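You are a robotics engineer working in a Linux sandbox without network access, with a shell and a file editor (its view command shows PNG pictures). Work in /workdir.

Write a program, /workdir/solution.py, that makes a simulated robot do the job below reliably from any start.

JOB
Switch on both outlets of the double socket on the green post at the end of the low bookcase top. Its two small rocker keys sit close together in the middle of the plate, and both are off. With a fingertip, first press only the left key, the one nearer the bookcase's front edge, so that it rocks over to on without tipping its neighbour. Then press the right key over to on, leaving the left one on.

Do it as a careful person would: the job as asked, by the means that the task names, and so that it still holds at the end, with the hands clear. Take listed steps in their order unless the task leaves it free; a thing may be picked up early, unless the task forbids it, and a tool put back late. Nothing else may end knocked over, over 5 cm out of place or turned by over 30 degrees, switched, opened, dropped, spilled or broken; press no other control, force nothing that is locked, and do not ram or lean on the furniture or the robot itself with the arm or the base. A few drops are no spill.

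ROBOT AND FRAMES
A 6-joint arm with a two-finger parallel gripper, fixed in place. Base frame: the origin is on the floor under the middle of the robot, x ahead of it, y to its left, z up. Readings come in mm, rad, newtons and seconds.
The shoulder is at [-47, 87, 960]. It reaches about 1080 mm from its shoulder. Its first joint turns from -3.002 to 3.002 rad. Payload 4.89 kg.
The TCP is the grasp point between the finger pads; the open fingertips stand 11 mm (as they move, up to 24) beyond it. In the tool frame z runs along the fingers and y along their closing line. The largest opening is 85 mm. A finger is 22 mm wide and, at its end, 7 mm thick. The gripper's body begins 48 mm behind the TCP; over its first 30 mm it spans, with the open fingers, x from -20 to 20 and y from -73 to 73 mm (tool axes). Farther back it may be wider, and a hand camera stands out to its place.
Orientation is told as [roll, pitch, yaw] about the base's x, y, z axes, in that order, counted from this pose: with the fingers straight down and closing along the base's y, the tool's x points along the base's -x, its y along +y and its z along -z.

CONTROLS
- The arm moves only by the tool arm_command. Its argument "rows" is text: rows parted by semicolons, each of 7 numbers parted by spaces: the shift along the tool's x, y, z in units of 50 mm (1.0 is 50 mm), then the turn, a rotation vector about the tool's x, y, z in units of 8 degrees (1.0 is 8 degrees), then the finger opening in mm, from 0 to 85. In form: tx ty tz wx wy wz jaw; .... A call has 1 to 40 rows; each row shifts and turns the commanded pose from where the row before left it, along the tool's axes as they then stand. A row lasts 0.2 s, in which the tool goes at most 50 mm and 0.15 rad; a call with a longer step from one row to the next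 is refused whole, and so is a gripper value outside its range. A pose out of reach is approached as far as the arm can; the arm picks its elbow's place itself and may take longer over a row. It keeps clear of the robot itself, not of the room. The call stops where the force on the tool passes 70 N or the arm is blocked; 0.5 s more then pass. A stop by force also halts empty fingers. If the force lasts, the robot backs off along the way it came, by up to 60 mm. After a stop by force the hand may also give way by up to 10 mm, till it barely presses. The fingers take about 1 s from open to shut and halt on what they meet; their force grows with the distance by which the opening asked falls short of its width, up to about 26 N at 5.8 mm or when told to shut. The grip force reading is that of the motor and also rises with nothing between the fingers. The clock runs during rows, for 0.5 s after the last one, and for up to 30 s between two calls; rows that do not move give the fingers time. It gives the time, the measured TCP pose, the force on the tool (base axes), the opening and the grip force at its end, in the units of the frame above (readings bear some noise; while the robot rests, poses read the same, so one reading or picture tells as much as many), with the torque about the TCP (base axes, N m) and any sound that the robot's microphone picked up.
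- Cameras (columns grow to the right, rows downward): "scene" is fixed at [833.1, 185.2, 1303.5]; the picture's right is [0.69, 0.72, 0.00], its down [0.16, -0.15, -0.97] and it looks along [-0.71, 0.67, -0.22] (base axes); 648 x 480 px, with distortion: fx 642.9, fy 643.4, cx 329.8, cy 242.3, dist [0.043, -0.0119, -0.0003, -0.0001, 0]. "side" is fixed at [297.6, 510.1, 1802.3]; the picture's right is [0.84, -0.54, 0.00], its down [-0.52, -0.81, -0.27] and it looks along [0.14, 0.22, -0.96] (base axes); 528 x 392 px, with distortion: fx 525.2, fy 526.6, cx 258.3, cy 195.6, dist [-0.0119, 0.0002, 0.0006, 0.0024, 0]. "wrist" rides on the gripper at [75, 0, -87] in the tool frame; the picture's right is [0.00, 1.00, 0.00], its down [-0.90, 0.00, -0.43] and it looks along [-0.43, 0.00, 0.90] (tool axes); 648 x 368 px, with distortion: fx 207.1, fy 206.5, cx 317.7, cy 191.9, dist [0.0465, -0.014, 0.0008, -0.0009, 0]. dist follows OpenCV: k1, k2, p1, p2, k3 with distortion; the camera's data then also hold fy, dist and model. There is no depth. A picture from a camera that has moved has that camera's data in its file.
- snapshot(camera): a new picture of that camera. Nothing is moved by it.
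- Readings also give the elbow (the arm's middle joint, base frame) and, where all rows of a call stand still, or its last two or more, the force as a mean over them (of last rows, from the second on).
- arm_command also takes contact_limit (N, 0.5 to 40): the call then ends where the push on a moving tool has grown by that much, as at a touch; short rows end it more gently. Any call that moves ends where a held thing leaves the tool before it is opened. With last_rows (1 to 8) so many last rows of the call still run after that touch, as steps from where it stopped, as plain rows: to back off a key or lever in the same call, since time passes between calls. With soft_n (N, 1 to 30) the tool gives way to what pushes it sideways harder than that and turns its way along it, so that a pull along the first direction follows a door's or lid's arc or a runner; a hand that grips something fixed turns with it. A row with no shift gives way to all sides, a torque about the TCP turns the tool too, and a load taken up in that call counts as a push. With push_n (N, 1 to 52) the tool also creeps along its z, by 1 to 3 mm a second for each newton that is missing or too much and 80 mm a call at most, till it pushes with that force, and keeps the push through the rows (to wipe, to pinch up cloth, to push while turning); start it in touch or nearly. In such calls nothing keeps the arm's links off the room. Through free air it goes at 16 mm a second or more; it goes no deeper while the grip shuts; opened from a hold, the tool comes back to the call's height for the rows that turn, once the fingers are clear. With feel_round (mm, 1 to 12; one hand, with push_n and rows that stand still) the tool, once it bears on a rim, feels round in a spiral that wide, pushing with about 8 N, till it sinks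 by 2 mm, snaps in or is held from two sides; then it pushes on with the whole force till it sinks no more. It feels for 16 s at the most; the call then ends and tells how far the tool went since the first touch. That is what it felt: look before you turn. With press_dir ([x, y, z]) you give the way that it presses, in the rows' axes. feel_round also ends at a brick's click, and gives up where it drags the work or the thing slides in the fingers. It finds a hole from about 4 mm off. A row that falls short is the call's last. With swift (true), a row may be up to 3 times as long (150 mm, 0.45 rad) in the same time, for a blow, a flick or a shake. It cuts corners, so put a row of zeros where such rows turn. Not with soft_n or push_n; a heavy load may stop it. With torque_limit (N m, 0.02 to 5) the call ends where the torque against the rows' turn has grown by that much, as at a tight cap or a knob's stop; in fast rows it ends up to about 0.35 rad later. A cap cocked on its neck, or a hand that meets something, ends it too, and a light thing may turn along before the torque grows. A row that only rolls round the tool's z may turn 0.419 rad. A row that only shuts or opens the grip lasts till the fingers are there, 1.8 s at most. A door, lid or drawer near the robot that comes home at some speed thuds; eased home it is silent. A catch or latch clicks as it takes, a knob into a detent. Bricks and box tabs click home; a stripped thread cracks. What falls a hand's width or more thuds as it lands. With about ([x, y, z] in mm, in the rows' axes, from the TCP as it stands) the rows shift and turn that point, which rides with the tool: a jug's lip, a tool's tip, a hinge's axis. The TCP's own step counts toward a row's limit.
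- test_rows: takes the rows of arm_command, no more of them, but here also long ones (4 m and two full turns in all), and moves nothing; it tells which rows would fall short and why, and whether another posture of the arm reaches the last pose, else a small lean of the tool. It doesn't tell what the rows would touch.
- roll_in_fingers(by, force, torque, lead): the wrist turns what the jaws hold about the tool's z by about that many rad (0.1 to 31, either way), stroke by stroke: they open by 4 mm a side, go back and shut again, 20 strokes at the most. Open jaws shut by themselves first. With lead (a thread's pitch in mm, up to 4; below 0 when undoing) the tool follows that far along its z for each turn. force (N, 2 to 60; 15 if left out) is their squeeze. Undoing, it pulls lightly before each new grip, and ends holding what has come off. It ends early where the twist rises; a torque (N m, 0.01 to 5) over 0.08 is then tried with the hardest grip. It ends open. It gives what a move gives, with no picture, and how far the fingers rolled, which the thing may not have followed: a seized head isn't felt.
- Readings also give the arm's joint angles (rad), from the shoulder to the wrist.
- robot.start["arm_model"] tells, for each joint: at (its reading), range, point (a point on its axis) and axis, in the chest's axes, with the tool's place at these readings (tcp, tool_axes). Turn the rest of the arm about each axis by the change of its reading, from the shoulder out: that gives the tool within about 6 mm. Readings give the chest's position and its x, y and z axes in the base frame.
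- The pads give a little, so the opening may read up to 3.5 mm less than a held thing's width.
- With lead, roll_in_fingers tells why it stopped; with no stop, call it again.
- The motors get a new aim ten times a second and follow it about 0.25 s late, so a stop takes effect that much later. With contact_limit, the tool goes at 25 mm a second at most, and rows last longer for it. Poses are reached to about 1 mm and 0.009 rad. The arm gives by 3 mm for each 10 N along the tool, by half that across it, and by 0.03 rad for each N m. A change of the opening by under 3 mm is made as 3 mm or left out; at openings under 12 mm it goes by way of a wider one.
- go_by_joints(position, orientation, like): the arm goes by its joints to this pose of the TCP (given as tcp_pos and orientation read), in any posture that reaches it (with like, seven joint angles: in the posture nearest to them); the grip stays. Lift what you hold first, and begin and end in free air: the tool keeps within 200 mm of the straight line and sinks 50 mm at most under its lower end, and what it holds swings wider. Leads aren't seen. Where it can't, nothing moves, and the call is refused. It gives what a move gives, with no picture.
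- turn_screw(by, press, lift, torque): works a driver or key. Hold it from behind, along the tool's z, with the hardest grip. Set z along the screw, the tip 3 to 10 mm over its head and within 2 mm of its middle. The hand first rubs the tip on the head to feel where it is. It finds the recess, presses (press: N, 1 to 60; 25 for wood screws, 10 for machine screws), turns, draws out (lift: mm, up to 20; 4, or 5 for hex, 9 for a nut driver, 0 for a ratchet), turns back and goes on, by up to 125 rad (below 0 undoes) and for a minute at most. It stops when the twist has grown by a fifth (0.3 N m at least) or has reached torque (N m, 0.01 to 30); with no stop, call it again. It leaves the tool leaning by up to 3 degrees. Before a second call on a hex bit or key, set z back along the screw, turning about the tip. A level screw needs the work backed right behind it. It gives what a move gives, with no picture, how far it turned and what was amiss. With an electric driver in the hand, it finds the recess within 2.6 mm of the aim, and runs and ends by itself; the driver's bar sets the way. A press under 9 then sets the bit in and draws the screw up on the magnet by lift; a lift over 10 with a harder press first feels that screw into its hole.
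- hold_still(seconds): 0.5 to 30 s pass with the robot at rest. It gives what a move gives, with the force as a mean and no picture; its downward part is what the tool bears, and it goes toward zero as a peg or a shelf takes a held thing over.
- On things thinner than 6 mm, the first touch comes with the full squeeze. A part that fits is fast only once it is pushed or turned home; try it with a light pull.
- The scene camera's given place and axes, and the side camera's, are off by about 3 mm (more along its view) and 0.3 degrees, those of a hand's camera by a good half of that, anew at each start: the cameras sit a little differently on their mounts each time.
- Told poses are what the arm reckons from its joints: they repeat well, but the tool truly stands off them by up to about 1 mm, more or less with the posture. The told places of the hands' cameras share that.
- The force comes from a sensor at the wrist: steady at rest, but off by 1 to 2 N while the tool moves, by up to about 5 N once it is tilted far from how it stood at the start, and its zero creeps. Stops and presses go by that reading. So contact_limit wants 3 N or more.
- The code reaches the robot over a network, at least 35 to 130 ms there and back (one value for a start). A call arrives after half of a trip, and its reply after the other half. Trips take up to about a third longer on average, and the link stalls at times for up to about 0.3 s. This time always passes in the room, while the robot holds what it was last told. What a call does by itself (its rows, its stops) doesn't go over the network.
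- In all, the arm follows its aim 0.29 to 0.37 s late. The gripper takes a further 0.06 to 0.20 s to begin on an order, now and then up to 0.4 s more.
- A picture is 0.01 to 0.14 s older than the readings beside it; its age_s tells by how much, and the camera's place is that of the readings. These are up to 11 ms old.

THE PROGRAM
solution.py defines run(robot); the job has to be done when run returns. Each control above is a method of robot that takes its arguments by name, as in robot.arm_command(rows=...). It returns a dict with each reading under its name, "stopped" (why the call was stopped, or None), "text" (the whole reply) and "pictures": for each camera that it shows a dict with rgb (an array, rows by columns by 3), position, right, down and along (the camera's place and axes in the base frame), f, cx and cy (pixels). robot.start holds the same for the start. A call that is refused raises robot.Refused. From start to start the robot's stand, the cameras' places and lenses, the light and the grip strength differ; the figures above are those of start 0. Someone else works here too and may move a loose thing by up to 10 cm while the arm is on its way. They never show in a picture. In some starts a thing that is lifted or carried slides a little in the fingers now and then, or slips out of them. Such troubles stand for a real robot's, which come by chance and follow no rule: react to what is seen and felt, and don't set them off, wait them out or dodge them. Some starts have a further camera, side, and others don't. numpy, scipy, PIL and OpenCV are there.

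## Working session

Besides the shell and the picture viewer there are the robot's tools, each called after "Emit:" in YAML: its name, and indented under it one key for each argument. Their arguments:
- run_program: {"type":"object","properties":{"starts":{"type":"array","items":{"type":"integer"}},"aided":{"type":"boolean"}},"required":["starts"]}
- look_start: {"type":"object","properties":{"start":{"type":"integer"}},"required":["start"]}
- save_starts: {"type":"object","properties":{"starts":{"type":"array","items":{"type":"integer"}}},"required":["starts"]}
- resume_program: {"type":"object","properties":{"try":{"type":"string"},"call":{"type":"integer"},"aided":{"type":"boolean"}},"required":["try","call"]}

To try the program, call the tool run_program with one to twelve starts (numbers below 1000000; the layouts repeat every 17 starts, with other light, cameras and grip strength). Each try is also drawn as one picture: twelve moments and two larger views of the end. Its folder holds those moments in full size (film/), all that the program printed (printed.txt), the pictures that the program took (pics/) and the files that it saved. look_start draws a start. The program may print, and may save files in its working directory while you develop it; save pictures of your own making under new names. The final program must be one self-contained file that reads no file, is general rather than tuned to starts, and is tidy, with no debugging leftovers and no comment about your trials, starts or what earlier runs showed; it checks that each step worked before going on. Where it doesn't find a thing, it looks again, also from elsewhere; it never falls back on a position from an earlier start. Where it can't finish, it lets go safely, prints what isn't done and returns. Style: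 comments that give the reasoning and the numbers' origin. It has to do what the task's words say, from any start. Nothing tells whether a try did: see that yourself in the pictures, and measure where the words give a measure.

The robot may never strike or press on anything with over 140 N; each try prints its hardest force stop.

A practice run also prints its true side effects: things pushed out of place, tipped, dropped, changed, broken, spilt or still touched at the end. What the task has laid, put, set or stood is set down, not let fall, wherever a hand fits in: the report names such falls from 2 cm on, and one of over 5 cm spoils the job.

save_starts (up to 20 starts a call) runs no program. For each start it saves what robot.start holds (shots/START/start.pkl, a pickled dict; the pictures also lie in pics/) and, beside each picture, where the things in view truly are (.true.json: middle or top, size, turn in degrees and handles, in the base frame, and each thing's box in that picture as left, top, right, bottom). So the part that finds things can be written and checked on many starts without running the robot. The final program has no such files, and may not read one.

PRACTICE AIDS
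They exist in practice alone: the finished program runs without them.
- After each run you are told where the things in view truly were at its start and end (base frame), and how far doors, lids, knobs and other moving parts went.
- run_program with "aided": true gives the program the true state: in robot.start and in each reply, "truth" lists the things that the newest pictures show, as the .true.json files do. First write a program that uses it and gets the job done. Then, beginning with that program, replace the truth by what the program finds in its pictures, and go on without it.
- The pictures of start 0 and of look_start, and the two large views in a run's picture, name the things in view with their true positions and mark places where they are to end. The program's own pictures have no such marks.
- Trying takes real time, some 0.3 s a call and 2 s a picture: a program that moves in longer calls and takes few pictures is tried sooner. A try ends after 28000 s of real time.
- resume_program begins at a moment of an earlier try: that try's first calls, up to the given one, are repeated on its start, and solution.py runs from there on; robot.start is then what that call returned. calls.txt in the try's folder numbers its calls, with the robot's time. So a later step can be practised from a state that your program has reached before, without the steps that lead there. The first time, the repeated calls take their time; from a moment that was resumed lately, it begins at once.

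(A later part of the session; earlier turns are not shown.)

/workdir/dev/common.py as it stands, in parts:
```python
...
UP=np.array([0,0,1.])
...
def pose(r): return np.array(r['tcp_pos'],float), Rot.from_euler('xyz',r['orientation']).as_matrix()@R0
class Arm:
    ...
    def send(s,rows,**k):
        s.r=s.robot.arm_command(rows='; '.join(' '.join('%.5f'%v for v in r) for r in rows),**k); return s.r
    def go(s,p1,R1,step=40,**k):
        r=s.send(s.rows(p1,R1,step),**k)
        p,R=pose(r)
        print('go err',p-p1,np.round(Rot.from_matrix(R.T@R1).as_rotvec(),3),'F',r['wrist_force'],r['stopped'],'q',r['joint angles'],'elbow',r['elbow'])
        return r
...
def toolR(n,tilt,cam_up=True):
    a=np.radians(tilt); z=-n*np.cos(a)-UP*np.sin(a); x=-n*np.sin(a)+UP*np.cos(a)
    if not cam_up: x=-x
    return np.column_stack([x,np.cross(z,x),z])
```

Emit:
run_program:
  starts: [0]
  aided: true

```text
start 0: the program ran to its end; ended at 44 s after 53 calls; force stops 0; side effects: none; picture: runs/002_start0/film.png
truly, at the start (base frame, mm): post socket first rocker middle [386.0, 800.0, 1006.0], turned to -9.0 degrees (shut -9.0, open 9.0); post socket second rocker middle [402.0, 816.0, 1006.0], turned to -9.0 degrees (shut -9.0, open 9.0)
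truly, at the end (base frame, mm): post socket first rocker middle [386.0, 800.0, 1006.0], turned to 9.0 degrees (shut -9.0, open 9.0); post socket second rocker middle [402.0, 816.0, 1006.0], turned to -9.0 degrees (shut -9.0, open 9.0)
truly, parts that move: post socket first rocker turns from -9 (shut) to 9 (open) degrees: -9 at the start, -9 to 9 on the way, 9 at the end; post socket second rocker turns from -9 (shut) to 9 (open) degrees: -9 at the start, -9 to -9 on the way, -9 at the end
 F [0.92 1.34 0.9 ] None [-9.0, -9.0]
2 u n z [-0.08 10.34 -7.13] F [0.85 1.13 0.8 ] None [-9.0, -9.0]
3 u n z [-0.05  9.35 -6.93] F [0.85 0.99 1.  ] None [-9.0, -9.0]
4 u n z [-0.08  9.35 -7.03] F [0.78 1.06 0.8 ] None [-9.0, -9.0]
5 u n z [-0.12  8.43 -7.03] F [1.06 0.92 0.8 ] None [-9.0, -9.0]
6 u n z [-0.22  8.5  -7.03] F [0.85 0.85 0.8 ] None [-9.0, -9.0]
7 u n z [-0.15  7.44 -7.13] F [1.06 1.34 0.7 ] None [-9.0, -9.0]
8 u n z [-0.22  7.51 -7.13] F [0.85 1.13 0.7 ] None [-9.0, -9.0]
9 u n z [-0.29  6.45 -6.93] F [0.85 1.41 0.6 ] None [-8.8, -9.0]
10 u n z [-0.24  6.31 -7.08] F [0.57 3.39 0.5 ] None [-7.7, -9.0]
11 u n z [-0.24  6.31 -7.18] F [0.71 3.54 0.7 ] None [-7.2, -9.0]
12 u n z [-0.03  4.54 -7.03] F [0.78 1.77 0.6 ] None [9.0, -9.0]
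13 u n z [-0.15  4.61 -7.23] F [0.92 1.34 0.6 ] None [9.0, -9.0]
14 u n z [-0.03  4.54 -7.23] F [0.57 3.68 0.7 ] None [9.0, -9.0]
15 u n z [-0.03  4.55 -7.28] F [0.64 3.75 0.7 ] None [9.0, -9.0]
16 u n z [-0.1   4.48 -7.18] F [0.07 6.01 0.6 ] None [9.0, -9.0]
17 u n z [-0.1   4.48 -7.18] F [-0.42  8.2   0.8 ] None [9.0, -9.0]
18 u n z [-0.1   4.48 -7.18] F [-0.21  8.13  0.8 ] None [9.0, -9.0]
19 u n z [-0.14  4.48 -7.2 ] F [-0.78 10.25  0.7 ] None [9.0, -9.0]
20 u n z [-0.14  4.48 -7.2 ] F [-0.71 10.32  0.8 ] None [9.0, -9.0]
21 u n z [-0.09  4.48 -7.2 ] F [-1.27 12.45  0.8 ] None [9.0, -9.0]
time: 35.4
tcp_pos: [406.7, 780.2, 1001.3]
orientation: [-0.007, 1.046, -0.791]
wrist_force: [7.9, -9.7, 0.8]
ft_torque: [-0.1, 0.06, 0.16]
gripper_width: 0.0
grasp_force: 16.2
joint angles: [0.74, 0.841, 0.0, 1.019, 1.777, 0.527, 1.477]
elbow: [289.0, 219.1, 1242.9]
joints allow a turn about the tool's z of: [1.571, -4.538]
chest position: [-0.0, -0.2, 960.0]
chest axes: [[1.0, 0.0, -0.0002], [0.0, 1.0, 0.0003], [0.0002, -0.0003, 1.0]]
go err [-3.5   4.    0.43] [-0. -0. -0.] F [0.3, 0.3, 0.9] None q [0.712, 0.834, 0.0, 1.023, 1.728, 0.525, 1.424] elbow [292.9, 211.1, 1245.9]
go err [-0.17  0.07 -0.1 ] [0. 0. 0.] F [1.1, 0.1, 0.6] None q [0.677, 0.846, 0.0, 0.974, 1.642, 0.532, 1.36] elbow [303.8, 204.9, 1241.0]
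go err [-0.03 -0.37  0.6 ] [-0.  0.  0.] F [1.2, -0.3, 0.9] None q [0.691, 0.909, 0.0, 1.031, 1.735, 0.447, 1.344] elbow [313.8, 219.0, 1220.9]
go err [ 0.33  0.07 -0.4 ] [ 0.  0. -0.] F [0.9, 0.3, 0.4] None q [0.592, 0.824, 0.0, 0.85, 1.353, 0.557, 1.199] elbow [315.1, 180.0, 1249.0]
go err [-0.29 -0.56 -1.1 ] [0. 0. 0.] F [1.3, 0.2, 0.2] None q [0.461, 0.01, 0.0, 1.845, 1.353, 0.607, 0.976] elbow [61.0, 8.1, 1384.9]
```

```bash
cd /workdir; ls -R runs/002_start0 | head -90; head -c 5000 runs/002_start0/printed.txt; cat runs/002_start0/calls.txt | cut -c1-150 | head -30
```

```text
runs/002_start0:
calls.txt
film
film.png
pics
printed.txt
snap_01_scene.pkl
snap_02_wrist.pkl
snap_03_scene.pkl
snap_04_side.pkl
snap_05_wrist.pkl
snap_06_wrist.pkl
snap_07_scene.pkl
snap_08_side.pkl
snap_09_wrist.pkl
snap_10_scene.pkl
snap_11_side.pkl
snap_12_wrist.pkl
snap_13_scene.pkl
snap_14_side.pkl
snap_15_wrist.pkl
snap_16_wrist.pkl
snap_17_wrist.pkl
snap_18_scene.pkl
solution.py

runs/002_start0/film:
00_0s.png
01_5s.png
02_8s.png
03_11s.png
04_15s.png
05_20s.png
06_26s.png
07_31s.png
08_36s.png
09_41s.png
10_44s.png
11_44s.png

runs/002_start0/pics:
000_scene.json
000_scene.png
000_side.json
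000_side.png
000_wrist.json
000_wrist.png
003_scene.json
003_scene.png
005_wrist.json
005_wrist.png
006_scene.json
006_scene.png
007_side.json
007_side.png
009_wrist.json
009_wrist.png
011_wrist.json
011_wrist.png
012_scene.json
012_scene.png
013_side.json
013_side.png
016_wrist.json
016_wrist.png
017_scene.json
017_scene.png
018_side.json
018_side.png
045_wrist.json
045_wrist.png
046_scene.json
046_scene.png
047_side.json
047_side.png
049_wrist.json
049_wrist.png
051_wrist.json
051_wrist.png
053_wrist.json
053_wrist.png
057_scene.json
057_scene.png
[{'name': 'post socket first rocker', 'centre': [386.0, 800.0, 1006.0], 'handles': [[389.0, 798.0, 1007.0]], 'moves': 'turns', 'axis': [0.71, 0.71, 0.0], 'pivot': [385.0, 802.0, 1006.0], 'now': -9.0, 'shut_open': [-9.0, 9.0]}, {'name': 'post socket second rocker', 'centre': [402.0, 816.0, 1006.0], 'handles': [[404.0, 813.0, 1007.0]], 'moves': 'turns', 'axis': [0.71, 0.71, 0.0], 'pivot': [400.0, 817.0, 1006.0], 'now': -9.0, 'shut_open': [-9.0, 9.0]}]
go err [-0.15 -0.6   0.5 ] [-0.   -0.   -0.01] F [-0.2, 0.1, -0.1] None q [0.791, -0.009, 0.0, 1.545, 1.534, 1.569, 1.581] elbow [52.0, 2.0, 1385.0]
go err [ 0.21  0.34 -0.3 ] [-0. -0.  0.] F [1.2, -0.1, 0.5] None q [0.463, 0.016, 0.0, 1.84, 1.346, 0.607, 0.972] elbow [63.0, 9.1, 1385.1]
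go err [-1.07  0.47 -0.3 ] [-0.01  0.    0.  ] F [1.4, -0.2, 1.5] None q [0.593, 0.829, 0.0, 0.838, 1.333, 0.557, 1.185] elbow [316.1, 181.0, 1246.8]
taken
['stopped', 'text', 'taken', 'truth', 'pictures'] ['stopped', 'text', 'time', 'tcp_pos', 'orientation', 'wrist_force', 'ft_torque', 'gripper_width', 'grasp_force', 'joint angles', 'elbow', "joints allow a turn about the tool's z of", 'chest position', 'chest axes', 'truth', 'pictures'] []
go err [ 0.33  0.07 -0.1 ] [ 0. -0. -0.] F [1.1, 0.0, 0.8] None q [0.677, 0.85, 0.0, 0.969, 1.637, 0.532, 1.363] elbow [304.0, 204.9, 1241.0]
go err [0.17 0.83 0.5 ] [0.01 0.01 0.01] F [1.1, 0.0, 1.1] None q [0.691, 0.906, 0.0, 1.04, 1.765, 0.45, 1.361] elbow [312.9, 219.0, 1222.0]
go err [ 0.5  -0.4  -0.07] [ 0.   -0.   -0.01] F [0.7, -0.1, 0.8] None q [0.705, 0.827, 0.0, 1.035, 1.733, 0.527, 1.426] elbow [294.1, 208.0, 1248.1]
go err [ 0.33 -0.23 -0.27] [-0.  0. -0.] F [1.3, 0.0, 0.5] None q [0.73, 0.84, 0.0, 1.021, 1.756, 0.525, 1.454] elbow [291.0, 216.0, 1244.0]
0 u n z [-0.15 11.4  -7.13] F [1.13 1.13 0.9 ] None [-9.0, -9.0]
1 u n z [-0.15 11.4  -7.23] F [0.92 1.34 0.9 ] None [-9.0, -9.0]
2 u n z [-0.08 10.34 -7.13] F [0.85 1.13 0.8 ] None [-9.0, -9.0]
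3 u n z [-0.05  9.35 -6.93] F [0.85 0.99 1.  ] None [-9.0, -9.0]
4 u n z [-0.08  9.35 -7.03] F [0.78 1.06 0.8 ] None [-9.0, -9.0]
5 u n z [-0.12  8.43 -7.03] F [1.06 0.92 0.8 ] None [-9.0, -9.0]
6 u n z [-0.22  8.5  -7.03] F [0.85 0.85 0.8 ] None [-9.0, -9.0]
7 u n z [-0.15  7.44 -7.13] F [1.06 1.34 0.7 ] None [-9.0, -9.0]
8 u n z [-0.22  7.51 -7.13] F [0.85 1.13 0.7 ] None [-9.0, -9.0]
9 u n z [-0.29  6.45 -6.93] F [0.85 1.41 0.6 ] None [-8.8, -9.0]
10 u n z [-0.24  6.31 -7.08] F [0.57 3.39 0.5 ] None [-7.7, -9.0]
11 u n z [-0.24  6.31 -7.18] F [0.71 3.54 0.7 ] None [-7.2, -9.0]
12 u n z [-0.03  4.54 -7.03] F [0.78 1.77 0.6 ] None [9.0, -9.0]
13 u n z [-0.15  4.61 -7.23] F [0.92 1.34 0.6 ] None [9.0, -9.0]
14 u n z [-0.03  4.54 -7.23] F [0.57 3.68 0.7 ] None [9.0, -9.0]
15 u n z [-0.03  4.55 -7.28] F [0.64 3.75 0.7 ] None [9.0, -9.0]
16 u n z [-0.1   4.48 -7.18] F [0.07 6.01 0.6 ] None [9.0, -9.0]
17 u n z [-0.1   4.48 -7.18] F [-0.42  8.2   0.8 ] None [9.0, -9.0]
18 u n z [-0.1   4.48 -7.18] F [-0.21  8.13  0.8 ] None [9.0, -9.0]
19 u n z [-0.14  4.48 -7.2 ] F [-0.78 10.25  0.7 ] None [9.0, -9.0]
20 u n z [-0.14  4.48 -7.2 ] F [-0.71 10.32  0.8 ] None [9.0, -9.0]
21 u n z [-0.09  4.48 -7.2 ] F [-1.27 12.45  0.8 ] None [9.0, -9.0]
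time: 35.4
tcp_pos: [406.7, 780.2, 1001.3]
orientation: [-0.007, 1.046, -0.791]
wrist_force: [7.9, -9.7, 0.8]
ft_torque: [-0.1, 0.06, 0.16]
gripper_width: 0.0
grasp_force: 16.2
joint angles: [0.74, 0.841, 0.0, 1.019, 1.777, 0.527, 1.477]
elbow: [289.0, 219.1, 1242.9]
joints allow a turn about the tool's z of: [1.571, -4.538]
chest position: [-0.0, -0.2, 960.0]
chest axes: [[1.0, 0.0, -0.0002], [0.0, 1.0, 0.0003], [0.0002, -0.0003, 1.0]]
go err [-3.5   4.    0.43] [-0. -0. -0.] F [0.3, 0.3, 0.9] None q [0.712, 0.834, 0.0, 1.023, 1.728, 0.525, 1.424] elbow [292.9, 211.1, 1245.9]
go err [-0.17  0.07 -0.1 ] [0. 0. 0.] F [1.1, 0.1, 0.6] None q [0.677, 0.846, 0.0, 0.974, 1.642, 0.532, 1.36] elbow [303.8, 204.9, 1241.0]
go err [-0.03 -0.37  0.6 ] [-0.  0.  0.] F [1.2, -0.3, 0.9] None q [0.691, 0.909, 0.0, 1.031, 1.735, 0.447, 1.344] elbow [313.8, 219.0, 1220.9]
go err [ 0.33  0.07 -0.4 ] [ 0.  0. -0.] F [0.9, 0.3, 0.4] None q [0.592, 0.824, 0.0, 0.85, 1.353, 0.557, 1.199] elbow [315.1, 180.0, 1249.0]
go err [-0.29 -0.56 -1.1 ] [0. 0. 0.] F [1.3, 0.2, 0.2] None q [0.461, 0.01, 0.0, 1.845, 1.353, 0.607, 0.976] elbow [61.0, 8.1, 1384.9]
1 2.1 s arm_command
2 4.7 s arm_command
3 4.8 s snapshot
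4 7.3 s arm_command
5 7.4 s snapshot
6 7.5 s snapshot
7 7.7 s snapshot
8 9.2 s arm_command
9 9.3 s snapshot
10 10.4 s arm_command
11 10.5 s snapshot
12 10.7 s snapshot
13 10.9 s snapshot
14 12.5 s arm_command
15 14.4 s arm_command
16 14.6 s snapshot
17 14.7 s snapshot
18 14.8 s snapshot
19 15.7 s arm_command
20 16.6 s arm_command
21 17.5 s arm_command
22 18.4 s arm_command
23 19.3 s arm_command
24 20.2 s arm_command
25 21.1 s arm_command
26 22.0 s arm_command
27 22.9 s arm_command
28 23.8 s arm_command
29 24.6 s arm_command
30 25.5 s arm_command
```

View /workdir/runs/002_start0/film.png

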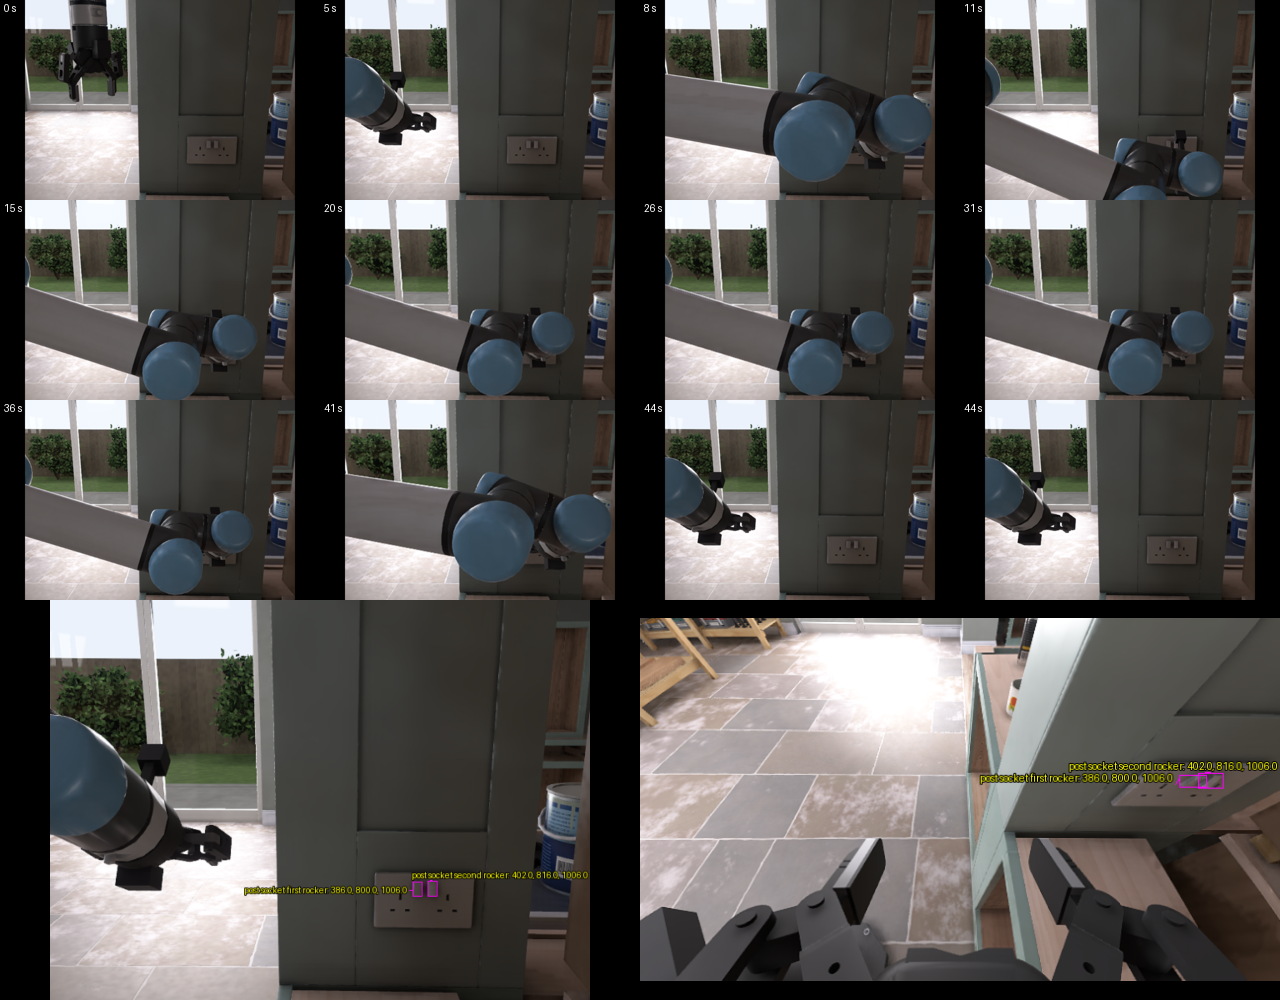

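```bash
cd /workdir; python3 -c "
import cv2,numpy as np
d='runs/002_start0/pics/'
L=[cv2.imread(d+n+'_wrist.png') for n in ['005','009','011','016','045','049','051','053']]
cv2.imwrite('dev/w.png',np.vstack([np.hstack(L[i:i+2]) for i in range(0,8,2)]))
L=[cv2.imread(d+n+'_side.png') for n in ['007','013','018','047']]
cv2.imwrite('dev/s.png',np.vstack([np.hstack(L[i:i+2]) for i in range(0,4,2)]))
"
```

```text
(no output)
```

View /workdir/dev/w.png

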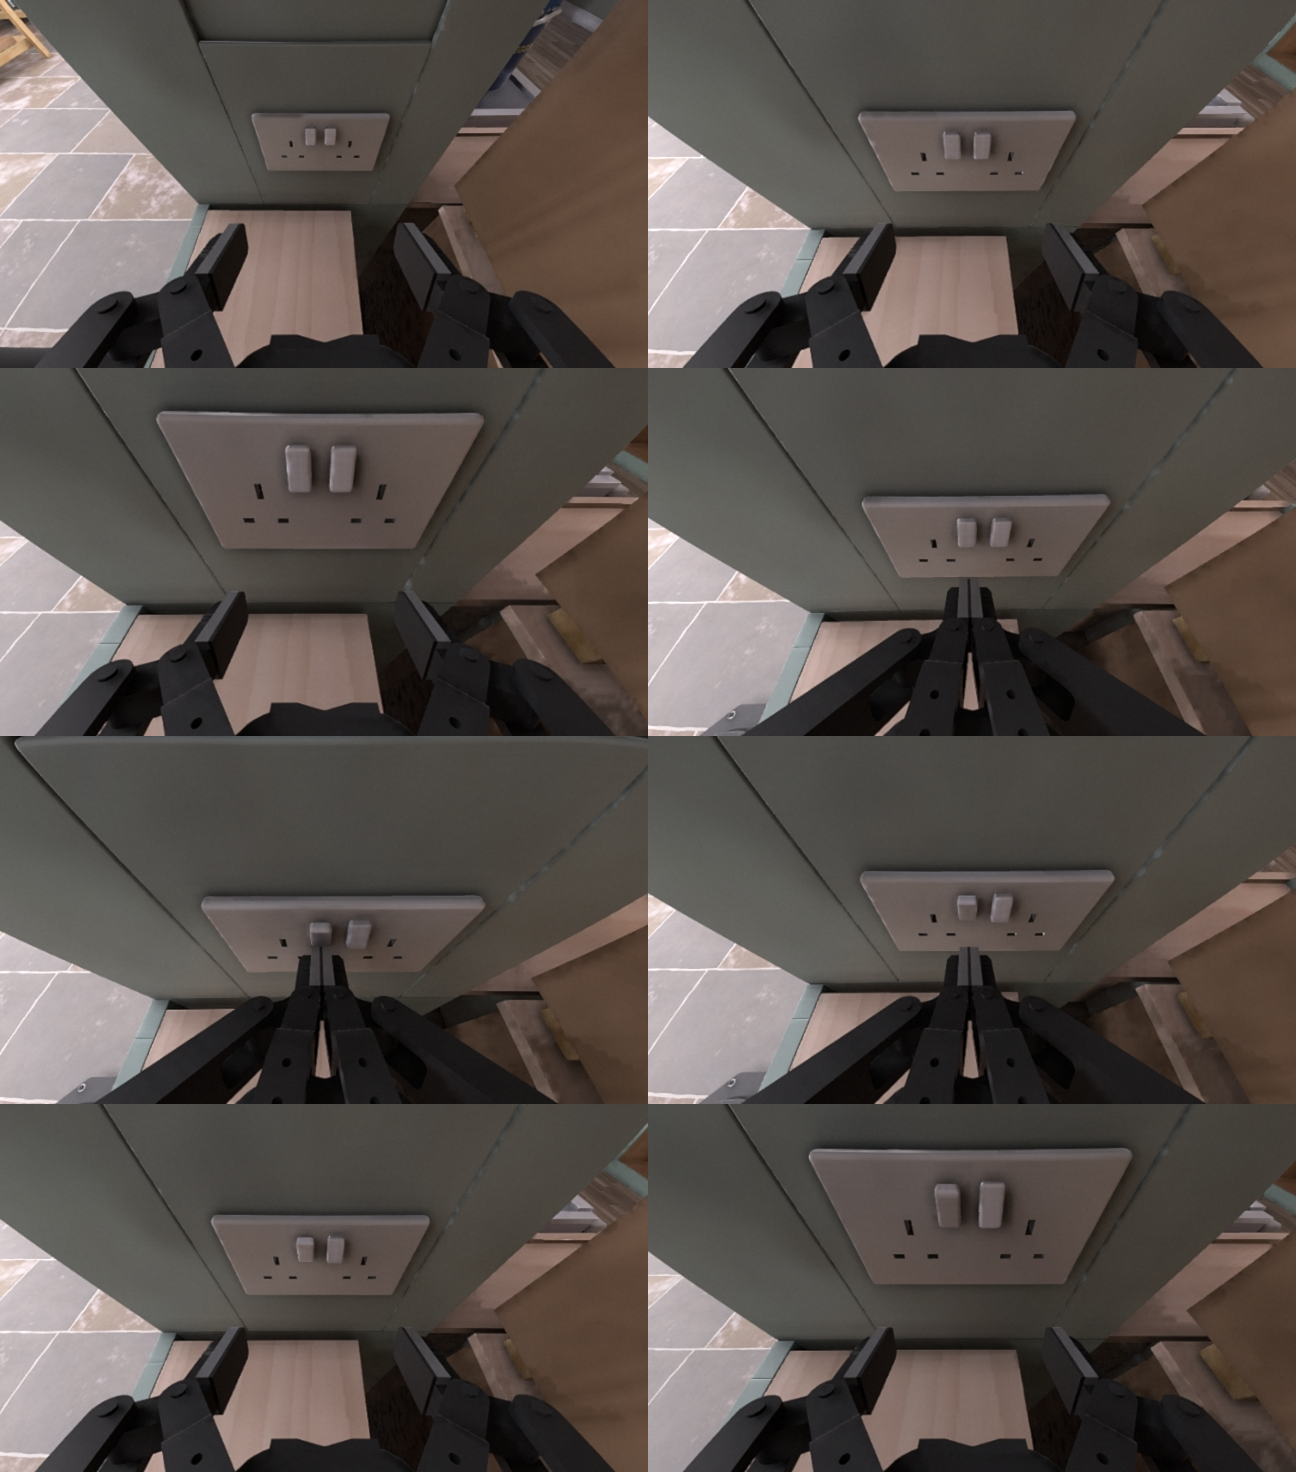

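View /workdir/dev/s.png

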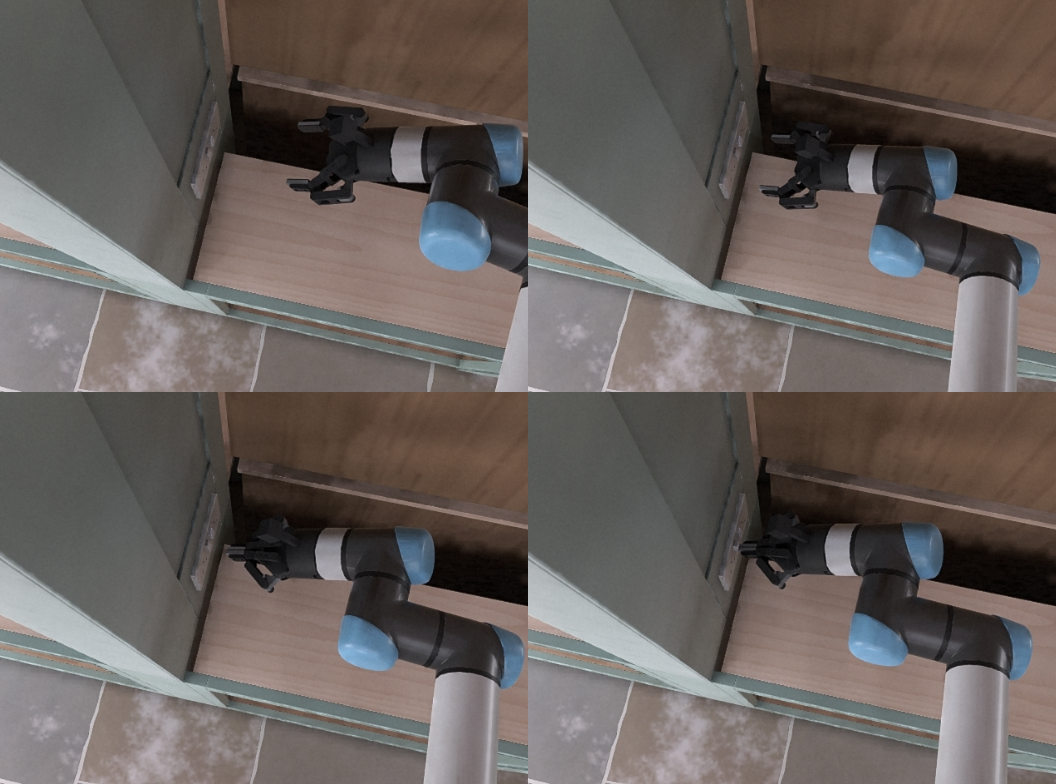

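```bash
cd /workdir; cat dev/common.py - > solution.py <<'E'
def run(robot):
    A=Arm(robot)
    T=robot.start['truth']
    k1=np.array([t for t in T if 'first' in t['name']][0]['pivot']); k2=np.array([t for t in T if 'second' in t['name']][0]['pivot'])
    u=np.array([1,1,0])/2**.5; n=np.array([1,-1,0])/2**.5
    c=(k1+k2)/2
    log=[]
    def snap(tag,cam='wrist'):
        r=robot.snapshot(camera=cam); log.append(dict(tag=tag,pic=r['pictures'][cam],pose=pose(A.r),truth=r['truth'],width=A.r['gripper_width']))
    p,R=pose(A.r)
    A.go(c+n*170-u*360+UP*150,toolR(n,90))
    A.jaw=0
    R=toolR(n,30)
    A.go(c+n*170-u*360+UP*100,R)
    A.go(c+n*170+UP*20,R); snap('far')
    def views(k):
        A.go(c+n*60-UP*55,R); snap('near%d'%k)
        A.go(c+n*55-UP*70-u*65,R); snap('left%d'%k)
    views(0)
    tip=np.array([11,0,24.])
    for j,k in enumerate((k1,k2)):
        tgt=k-UP*7
        A.go(tgt+n*30-R@tip,R)
        A.go(tgt+n*18-R@tip,R); snap('hover%d'%j)
        p,Rm=pose(A.r)
        r=A.send([[*(Rm.T@(-n*1)/50),0,0,0,0]]*22,contact_limit=6)
        p,Rm=pose(r); t=p+Rm@tip-k
        print('PRESS u n z',np.array([t@u,t@n,t[2]]),'F',np.array([np.dot(r['wrist_force'],v) for v in (u,n,UP)]),r.get('sound'),[ (x['now']) for x in r.get('truth',[])],r['stopped'],r['time'])
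        if j==0: print(r['text'])
        snap('press%d'%j)
        r=A.send([[*(Rm.T@(n*12)/50),0,0,0,0]]*2)
        p,Rm=pose(r); t=p+Rm@tip-k
        print('BACK u n z',np.array([t@u,t@n,t[2]]))
        views(j+1)
    A.go(c+n*170+UP*20,R)
    pickle.dump(dict(log=log,start=robot.start,c=c),open('log.pkl','wb'))
E
```

```text
(no output)
```

Emit:
run_program:
  starts: [0,1,2,3,4,5,7,8,10,12,14,15]
  aided: true

```text
start 0: the program ran to its end; ended at 33 s after 29 calls; force stops 0; side effects: none; picture: runs/003_start0/film.png
truly, at the start (base frame, mm): post socket first rocker middle [386.0, 800.0, 1006.0], turned to -9.0 degrees (shut -9.0, open 9.0); post socket second rocker middle [402.0, 816.0, 1006.0], turned to -9.0 degrees (shut -9.0, open 9.0)
truly, at the end (base frame, mm): post socket first rocker middle [386.0, 800.0, 1006.0], turned to 9.0 degrees (shut -9.0, open 9.0); post socket second rocker middle [402.0, 816.0, 1006.0], turned to 9.0 degrees (shut -9.0, open 9.0)
truly, parts that move: post socket first rocker turns from -9 (shut) to 9 (open) degrees: -9 at the start, -9 to 9 on the way, 9 at the end; post socket second rocker turns from -9 (shut) to 9 (open) degrees: -9 at the start, -9 to 9 on the way, 9 at the end
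0.  ] F [0.8, 0.4, 0.7] None q [0.702, 0.766, 0.0, 1.33, 1.962, 0.525, 1.412] elbow [280.9, 196.0, 1266.0]
go err [-1.   -0.2  -0.17] [-0.  0. -0.] F [0.8, -0.1, 0.5] None q [0.707, 0.829, 0.0, 1.026, 1.717, 0.531, 1.412] elbow [294.1, 209.0, 1247.1]
go err [0.29 0.01 0.13] [ 0.  0. -0.] F [0.9, -0.1, 0.5] None q [0.721, 0.836, 0.0, 1.023, 1.745, 0.527, 1.442] elbow [292.0, 213.2, 1245.1]
PRESS u n z [ 0.02  4.4  -7.38] F [0.78 1.63 0.8 ] None [9.0, -9.0] stopped in row 18: the force on the tool changed by as much as was asked; the commanded pose now lies on the row's line, as far along as the tool got 17.0
time: 17.0
tcp_pos: [406.7, 780.3, 1001.1]
orientation: [0.0, 1.047, -0.786]
wrist_force: [1.7, -0.6, 0.8]
ft_torque: [-0.07, 0.06, 0.08]
gripper_width: 0.0
grasp_force: 15.9
joint angles: [0.738, 0.841, 0.0, 1.021, 1.78, 0.525, 1.477]
elbow: [290.0, 219.0, 1243.0]
joints allow a turn about the tool's z of: [1.571, -4.538]
chest position: [-0.2, -0.0, 960.0]
chest axes: [[1.0, 0.0, 0.0], [0.0, 1.0, 0.0], [0.0, 0.0, 1.0]]
heard: click
stopped in row 18: the force on the tool changed by as much as was asked; the commanded pose now lies on the row's line, as far along as the tool got
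BACK u n z [ 0.48 28.51 -6.93]
go err [-0.23  0.33  0.1 ] [-0. -0.  0.] F [1.0, 0.2, 1.0] None q [0.703, 0.902, 0.0, 1.026, 1.784, 0.529, 1.403] elbow [310.0, 221.0, 1223.1]
go err [ 0.17 -0.45 -0.3 ] [ 0. -0.  0.] F [1.1, 0.4, 0.6] None q [0.702, 0.766, 0.0, 1.328, 1.955, 0.529, 1.407] elbow [281.1, 194.9, 1266.0]
go err [-1.1   0.8   0.23] [-0.  0. -0.] F [0.9, 0.0, 0.7] None q [0.71, 0.892, 0.0, 0.913, 1.669, 0.531, 1.417] elbow [306.0, 221.0, 1227.1]
go err [ 0.89  0.21 -0.77] [-0.  0.  0.] F [1.1, -0.3, 0.8] None q [0.723, 0.897, 0.0, 0.913, 1.698, 0.527, 1.443] elbow [304.0, 225.0, 1225.1]
PRESS u n z [ 0.48  4.33 -7.68] F [0.64 1.77 0.4 ] None [9.0, 9.0] stopped in row 18: the force on the tool changed by as much as was asked; the commanded pose now lies on the row's line, as far along as the tool got 27.3
BACK u n z [ 0.91 28.23 -6.93]
go err [-0.03 -0.27 -0.6 ] [-0.    0.01  0.  ] F [1.1, 0.3, 0.6] None q [0.703, 0.901, 0.0, 1.028, 1.787, 0.536, 1.407] elbow [309.0, 221.1, 1224.0]
go err [-0.33 -0.05 -0.6 ] [ 0.01 -0.   -0.  ] F [1.0, 1.0, 1.1] None q [0.702, 0.764, 0.0, 1.335, 1.969, 0.525, 1.417] elbow [279.9, 195.0, 1267.0]
go err [ 0.29  0.51 -0.1 ] [-0.  0. -0.] F [0.6, 0.4, 0.5] None q [0.567, 0.845, 0.0, 0.878, 1.356, 0.564, 1.148] elbow [325.1, 177.0, 1242.1]

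start 1: the program ran to its end; ended at 33 s after 29 calls; force stops 0; side effects: none; picture: runs/003_start1/film.png
truly, at the start (base frame, mm): post socket first rocker middle [351.0, 765.0, 1006.0], turned to -9.0 degrees (shut -9.0, open 9.0); post socket second rocker middle [367.0, 780.0, 1006.0], turned to -9.0 degrees (shut -9.0, open 9.0)
truly, at the end (base frame, mm): post socket first rocker middle [351.0, 765.0, 1006.0], turned to 9.0 degrees (shut -9.0, open 9.0); post socket second rocker middle [367.0, 780.0, 1006.0], turned to 9.0 degrees (shut -9.0, open 9.0)
truly, parts that move: post socket first rocker turns from -9 (shut) to 9 (open) degrees: -9 at the start, -9 to 9 on the way, 9 at the end; post socket second rocker turns from -9 (shut) to 9 (open) degrees: -9 at the start, -9 to 9 on the way, 9 at the end
696, 0.665, 0.0, 1.51, 2.018, 0.527, 1.393] elbow [257.0, 174.0, 1294.0]
go err [0.   0.7  0.53] [-0. -0. -0.] F [0.6, -0.4, -2.4] None q [0.703, 0.709, 0.0, 1.244, 1.805, 0.529, 1.403] elbow [266.0, 183.8, 1283.1]
go err [-0.21 -0.69 -0.57] [-0.    0.01 -0.  ] F [1.1, -0.7, -2.0] None q [0.719, 0.709, 0.0, 1.25, 1.843, 0.534, 1.44] elbow [264.1, 186.9, 1283.0]
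PRESS u n z [ 0.06  5.62 -7.51] F [ 0.42  2.12 -2.4 ] None [9.0, -9.0] stopped in row 16: the force on the tool changed by as much as was asked; the commanded pose now lies on the row's line, as far along as the tool got 17.2
time: 17.2
tcp_pos: [371.6, 744.5, 1001.1]
orientation: [-0.002, 1.042, -0.787]
wrist_force: [1.8, -1.2, -2.4]
ft_torque: [0.24, 0.35, 0.01]
gripper_width: 0.0
grasp_force: 14.5
joint angles: [0.737, 0.716, 0.0, 1.244, 1.874, 0.532, 1.473]
elbow: [262.0, 192.0, 1281.2]
joints allow a turn about the tool's z of: [1.571, -4.538]
chest position: [-0.1, -0.2, 960.0]
chest axes: [[1.0, 0.0001, 0.0], [-0.0001, 1.0, 0.0], [0.0, 0.0, 1.0]]
heard: click
stopped in row 16: the force on the tool changed by as much as was asked; the commanded pose now lies on the row's line, as far along as the tool got
BACK u n z [-0.85 29.45 -7.01]
go err [ 0.77  0.23 -0.9 ] [ 0.   -0.    0.01] F [0.5, -0.2, -2.0] None q [0.696, 0.784, 0.0, 1.253, 1.888, 0.527, 1.393] elbow [284.9, 198.2, 1261.0]
go err [-0.23  0.45  0.1 ] [ 0. -0.  0.] F [0.3, -0.9, -2.3] None q [0.696, 0.665, 0.0, 1.511, 2.028, 0.527, 1.398] elbow [257.0, 174.0, 1295.2]
go err [-0.1   0.4  -0.77] [-0.  0. -0.] F [0.4, -0.8, -2.3] None q [0.703, 0.761, 0.0, 1.152, 1.766, 0.529, 1.405] elbow [278.8, 194.9, 1268.1]
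go err [ 0.29 -0.29  0.53] [-0. -0. -0.] F [1.0, -0.6, -2.4] None q [0.719, 0.763, 0.0, 1.154, 1.799, 0.527, 1.436] elbow [275.9, 199.2, 1267.0]
PRESS u n z [-0.22  5.18 -6.93] F [ 0.35  1.77 -1.9 ] None [9.0, 9.0] stopped in row 18: the force on the tool changed by as much as was asked; the commanded pose now lies on the row's line, as far along as the tool got 27.6
BACK u n z [-0.38 29.17 -7.11]
go err [-0.23  0.23 -0.1 ] [ 0. -0. -0.] F [0.7, -0.1, -2.3] None q [0.698, 0.782, 0.0, 1.255, 1.885, 0.527, 1.398] elbow [284.8, 198.0, 1262.1]
go err [ 0.17 -0.75  0.  ] [ 0. -0. -0.] F [0.9, -0.6, -2.5] None q [0.695, 0.663, 0.0, 1.517, 2.032, 0.527, 1.398] elbow [256.1, 172.9, 1294.8]
go err [0.09 1.41 1.4 ] [-0.01  0.01  0.  ] F [0.6, -0.1, -2.3] None q [0.555, 0.707, 0.0, 1.112, 1.438, 0.574, 1.126] elbow [291.0, 151.8, 1283.1]

start 2: the program ran to its end; ended at 32 s after 29 calls; force stops 0; side effects: none; picture: runs/003_start2/film.png
truly, at the start (base frame, mm): post socket first rocker middle [351.0, 835.0, 1006.0], turned to -9.0 degrees (shut -9.0, open 9.0); post socket second rocker middle [367.0, 851.0, 1006.0], turned to -9.0 degrees (shut -9.0, open 9.0)
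truly, at the end (base frame, mm): post socket first rocker middle [351.0, 835.0, 1006.0], turned to 9.0 degrees (shut -9.0, open 9.0); post socket second rocker middle [367.0, 851.0, 1006.0], turned to 9.0 degrees (shut -9.0, open 9.0)
truly, parts that move: post socket first rocker turns from -9 (shut) to 9 (open) degrees: -9 at the start, -9 to 9 on the way, 9 at the end; post socket second rocker turns from -9 (shut) to 9 (open) degrees: -9 at the start, -9 to 9 on the way, 9 at the end
1, 1.6] None q [0.77, 0.791, 0.0, 1.316, 2.089, 0.52, 1.548] elbow [271.7, 214.9, 1258.8]
go err [-0.5   0.6  -0.17] [-0. -0. -0.] F [0.7, -3.8, 1.9] None q [0.771, 0.852, 0.0, 1.016, 1.841, 0.524, 1.541] elbow [284.8, 228.1, 1240.1]
go err [ 0.09 -0.19  0.23] [0.   0.01 0.  ] F [1.4, -4.0, 0.9] None q [0.785, 0.857, 0.0, 1.011, 1.868, 0.529, 1.571] elbow [282.0, 232.1, 1238.0]
PRESS u n z [ 0.01  4.99 -7.76] F [-1.48  3.61  1.  ] None [9.0, -9.0] stopped in row 19: the force on the tool changed by as much as was asked; the commanded pose now lies on the row's line, as far along as the tool got 16.9
time: 16.9
tcp_pos: [371.1, 814.9, 1000.9]
orientation: [0.002, 1.04, -0.784]
wrist_force: [1.5, -3.6, 1.0]
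ft_torque: [0.09, 0.01, -0.26]
gripper_width: 0.0
grasp_force: 19.1
joint angles: [0.803, 0.866, 0.0, 1.002, 1.897, 0.531, 1.604]
elbow: [280.0, 238.0, 1235.1]
joints allow a turn about the tool's z of: [1.396, -4.538]
chest position: [0.1, 0.1, 959.9]
chest axes: [[1.0, 0.0001, 0.0], [-0.0001, 1.0, 0.0], [0.0, 0.0, 1.0]]
heard: click
stopped in row 19: the force on the tool changed by as much as was asked; the commanded pose now lies on the row's line, as far along as the tool got
BACK u n z [-0.53 28.61 -7.76]
go err [-0.03  0.93  0.2 ] [ 0. -0. -0.] F [0.8, -3.3, 1.7] None q [0.766, 0.925, 0.0, 1.011, 1.901, 0.522, 1.529] elbow [299.9, 240.1, 1216.0]
go err [ 0.77 -0.35 -0.5 ] [ 0. -0.  0.] F [1.1, -2.8, 1.5] None q [0.768, 0.794, 0.0, 1.312, 2.08, 0.52, 1.539] elbow [272.9, 216.1, 1258.1]
go err [-1.   -0.    0.03] [-0.01  0.    0.  ] F [0.8, -3.1, 1.4] None q [0.771, 0.916, 0.0, 0.892, 1.77, 0.524, 1.527] elbow [297.1, 240.0, 1219.2]
go err [ 0.49 -0.09  0.13] [ 0.  0. -0.] F [1.3, -3.2, 1.1] None q [0.784, 0.922, 0.0, 0.892, 1.813, 0.524, 1.573] elbow [295.0, 243.9, 1217.0]
PRESS u n z [ 0.97  5.18 -7.03] F [-1.27  3.25  1.3 ] None [9.0, 9.0] stopped in row 18: the force on the tool changed by as much as was asked; the commanded pose now lies on the row's line, as far along as the tool got 27.0
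BACK u n z [ 1.   28.37 -6.93]
go err [ 0.17 -0.37 -0.3 ] [0.01 0.   0.  ] F [0.8, -3.5, 1.4] None q [0.764, 0.922, 0.0, 1.021, 1.918, 0.527, 1.536] elbow [298.9, 239.1, 1217.1]
go err [ 0.37 -0.55  0.2 ] [-0.  0. -0.] F [1.5, -3.3, 1.8] None q [0.77, 0.792, 0.0, 1.309, 2.07, 0.525, 1.538] elbow [272.0, 216.1, 1258.0]
go err [-0.21  0.71  0.6 ] [-0.  0. -0.] F [0.8, -3.5, 1.3] None q [0.63, 0.834, 0.0, 0.918, 1.487, 0.546, 1.265] elbow [310.9, 191.2, 1245.0]

start 3: the program ran to its end; ended at 31 s after 29 calls; force stops 0; side effects: none; picture: runs/003_start3/film.png
truly, at the start (base frame, mm): post socket first rocker middle [386.0, 800.0, 1006.0], turned to -9.0 degrees (shut -9.0, open 9.0); post socket second rocker middle [402.0, 816.0, 1006.0], turned to -9.0 degrees (shut -9.0, open 9.0)
truly, at the end (base frame, mm): post socket first rocker middle [386.0, 800.0, 1006.0], turned to 9.0 degrees (shut -9.0, open 9.0); post socket second rocker middle [402.0, 816.0, 1006.0], turned to 9.0 degrees (shut -9.0, open 9.0)
truly, parts that move: post socket first rocker turns from -9 (shut) to 9 (open) degrees: -9 at the start, -9 to 9 on the way, 9 at the end; post socket second rocker turns from -9 (shut) to 9 (open) degrees: -9 at the start, -9 to 9 on the way, 9 at the end
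-3.3] None q [0.7, 0.764, 0.0, 1.339, 1.97, 0.52, 1.408] elbow [279.9, 195.0, 1267.1]
go err [0.2  0.9  0.43] [-0.  0. -0.] F [0.9, 2.3, -3.0] None q [0.709, 0.833, 0.0, 1.018, 1.716, 0.532, 1.417] elbow [293.9, 209.9, 1245.9]
go err [-0.21 -0.19 -0.27] [-0.  0. -0.] F [0.6, 2.2, -3.0] None q [0.723, 0.834, 0.0, 1.025, 1.747, 0.531, 1.445] elbow [292.0, 213.1, 1244.9]
PRESS u n z [-0.87  5.4  -8.06] F [ 2.33  0.21 -2.9 ] None [9.0, -9.0] stopped in row 16: the force on the tool changed by as much as was asked; the commanded pose now lies on the row's line, as far along as the tool got 16.0
time: 16.0
tcp_pos: [406.8, 779.0, 1000.5]
orientation: [-0.007, 1.044, -0.791]
wrist_force: [1.8, 1.5, -2.9]
ft_torque: [0.17, 0.37, 0.28]
gripper_width: 0.0
grasp_force: 13.9
joint angles: [0.738, 0.84, 0.0, 1.026, 1.78, 0.529, 1.477]
elbow: [289.0, 218.1, 1244.0]
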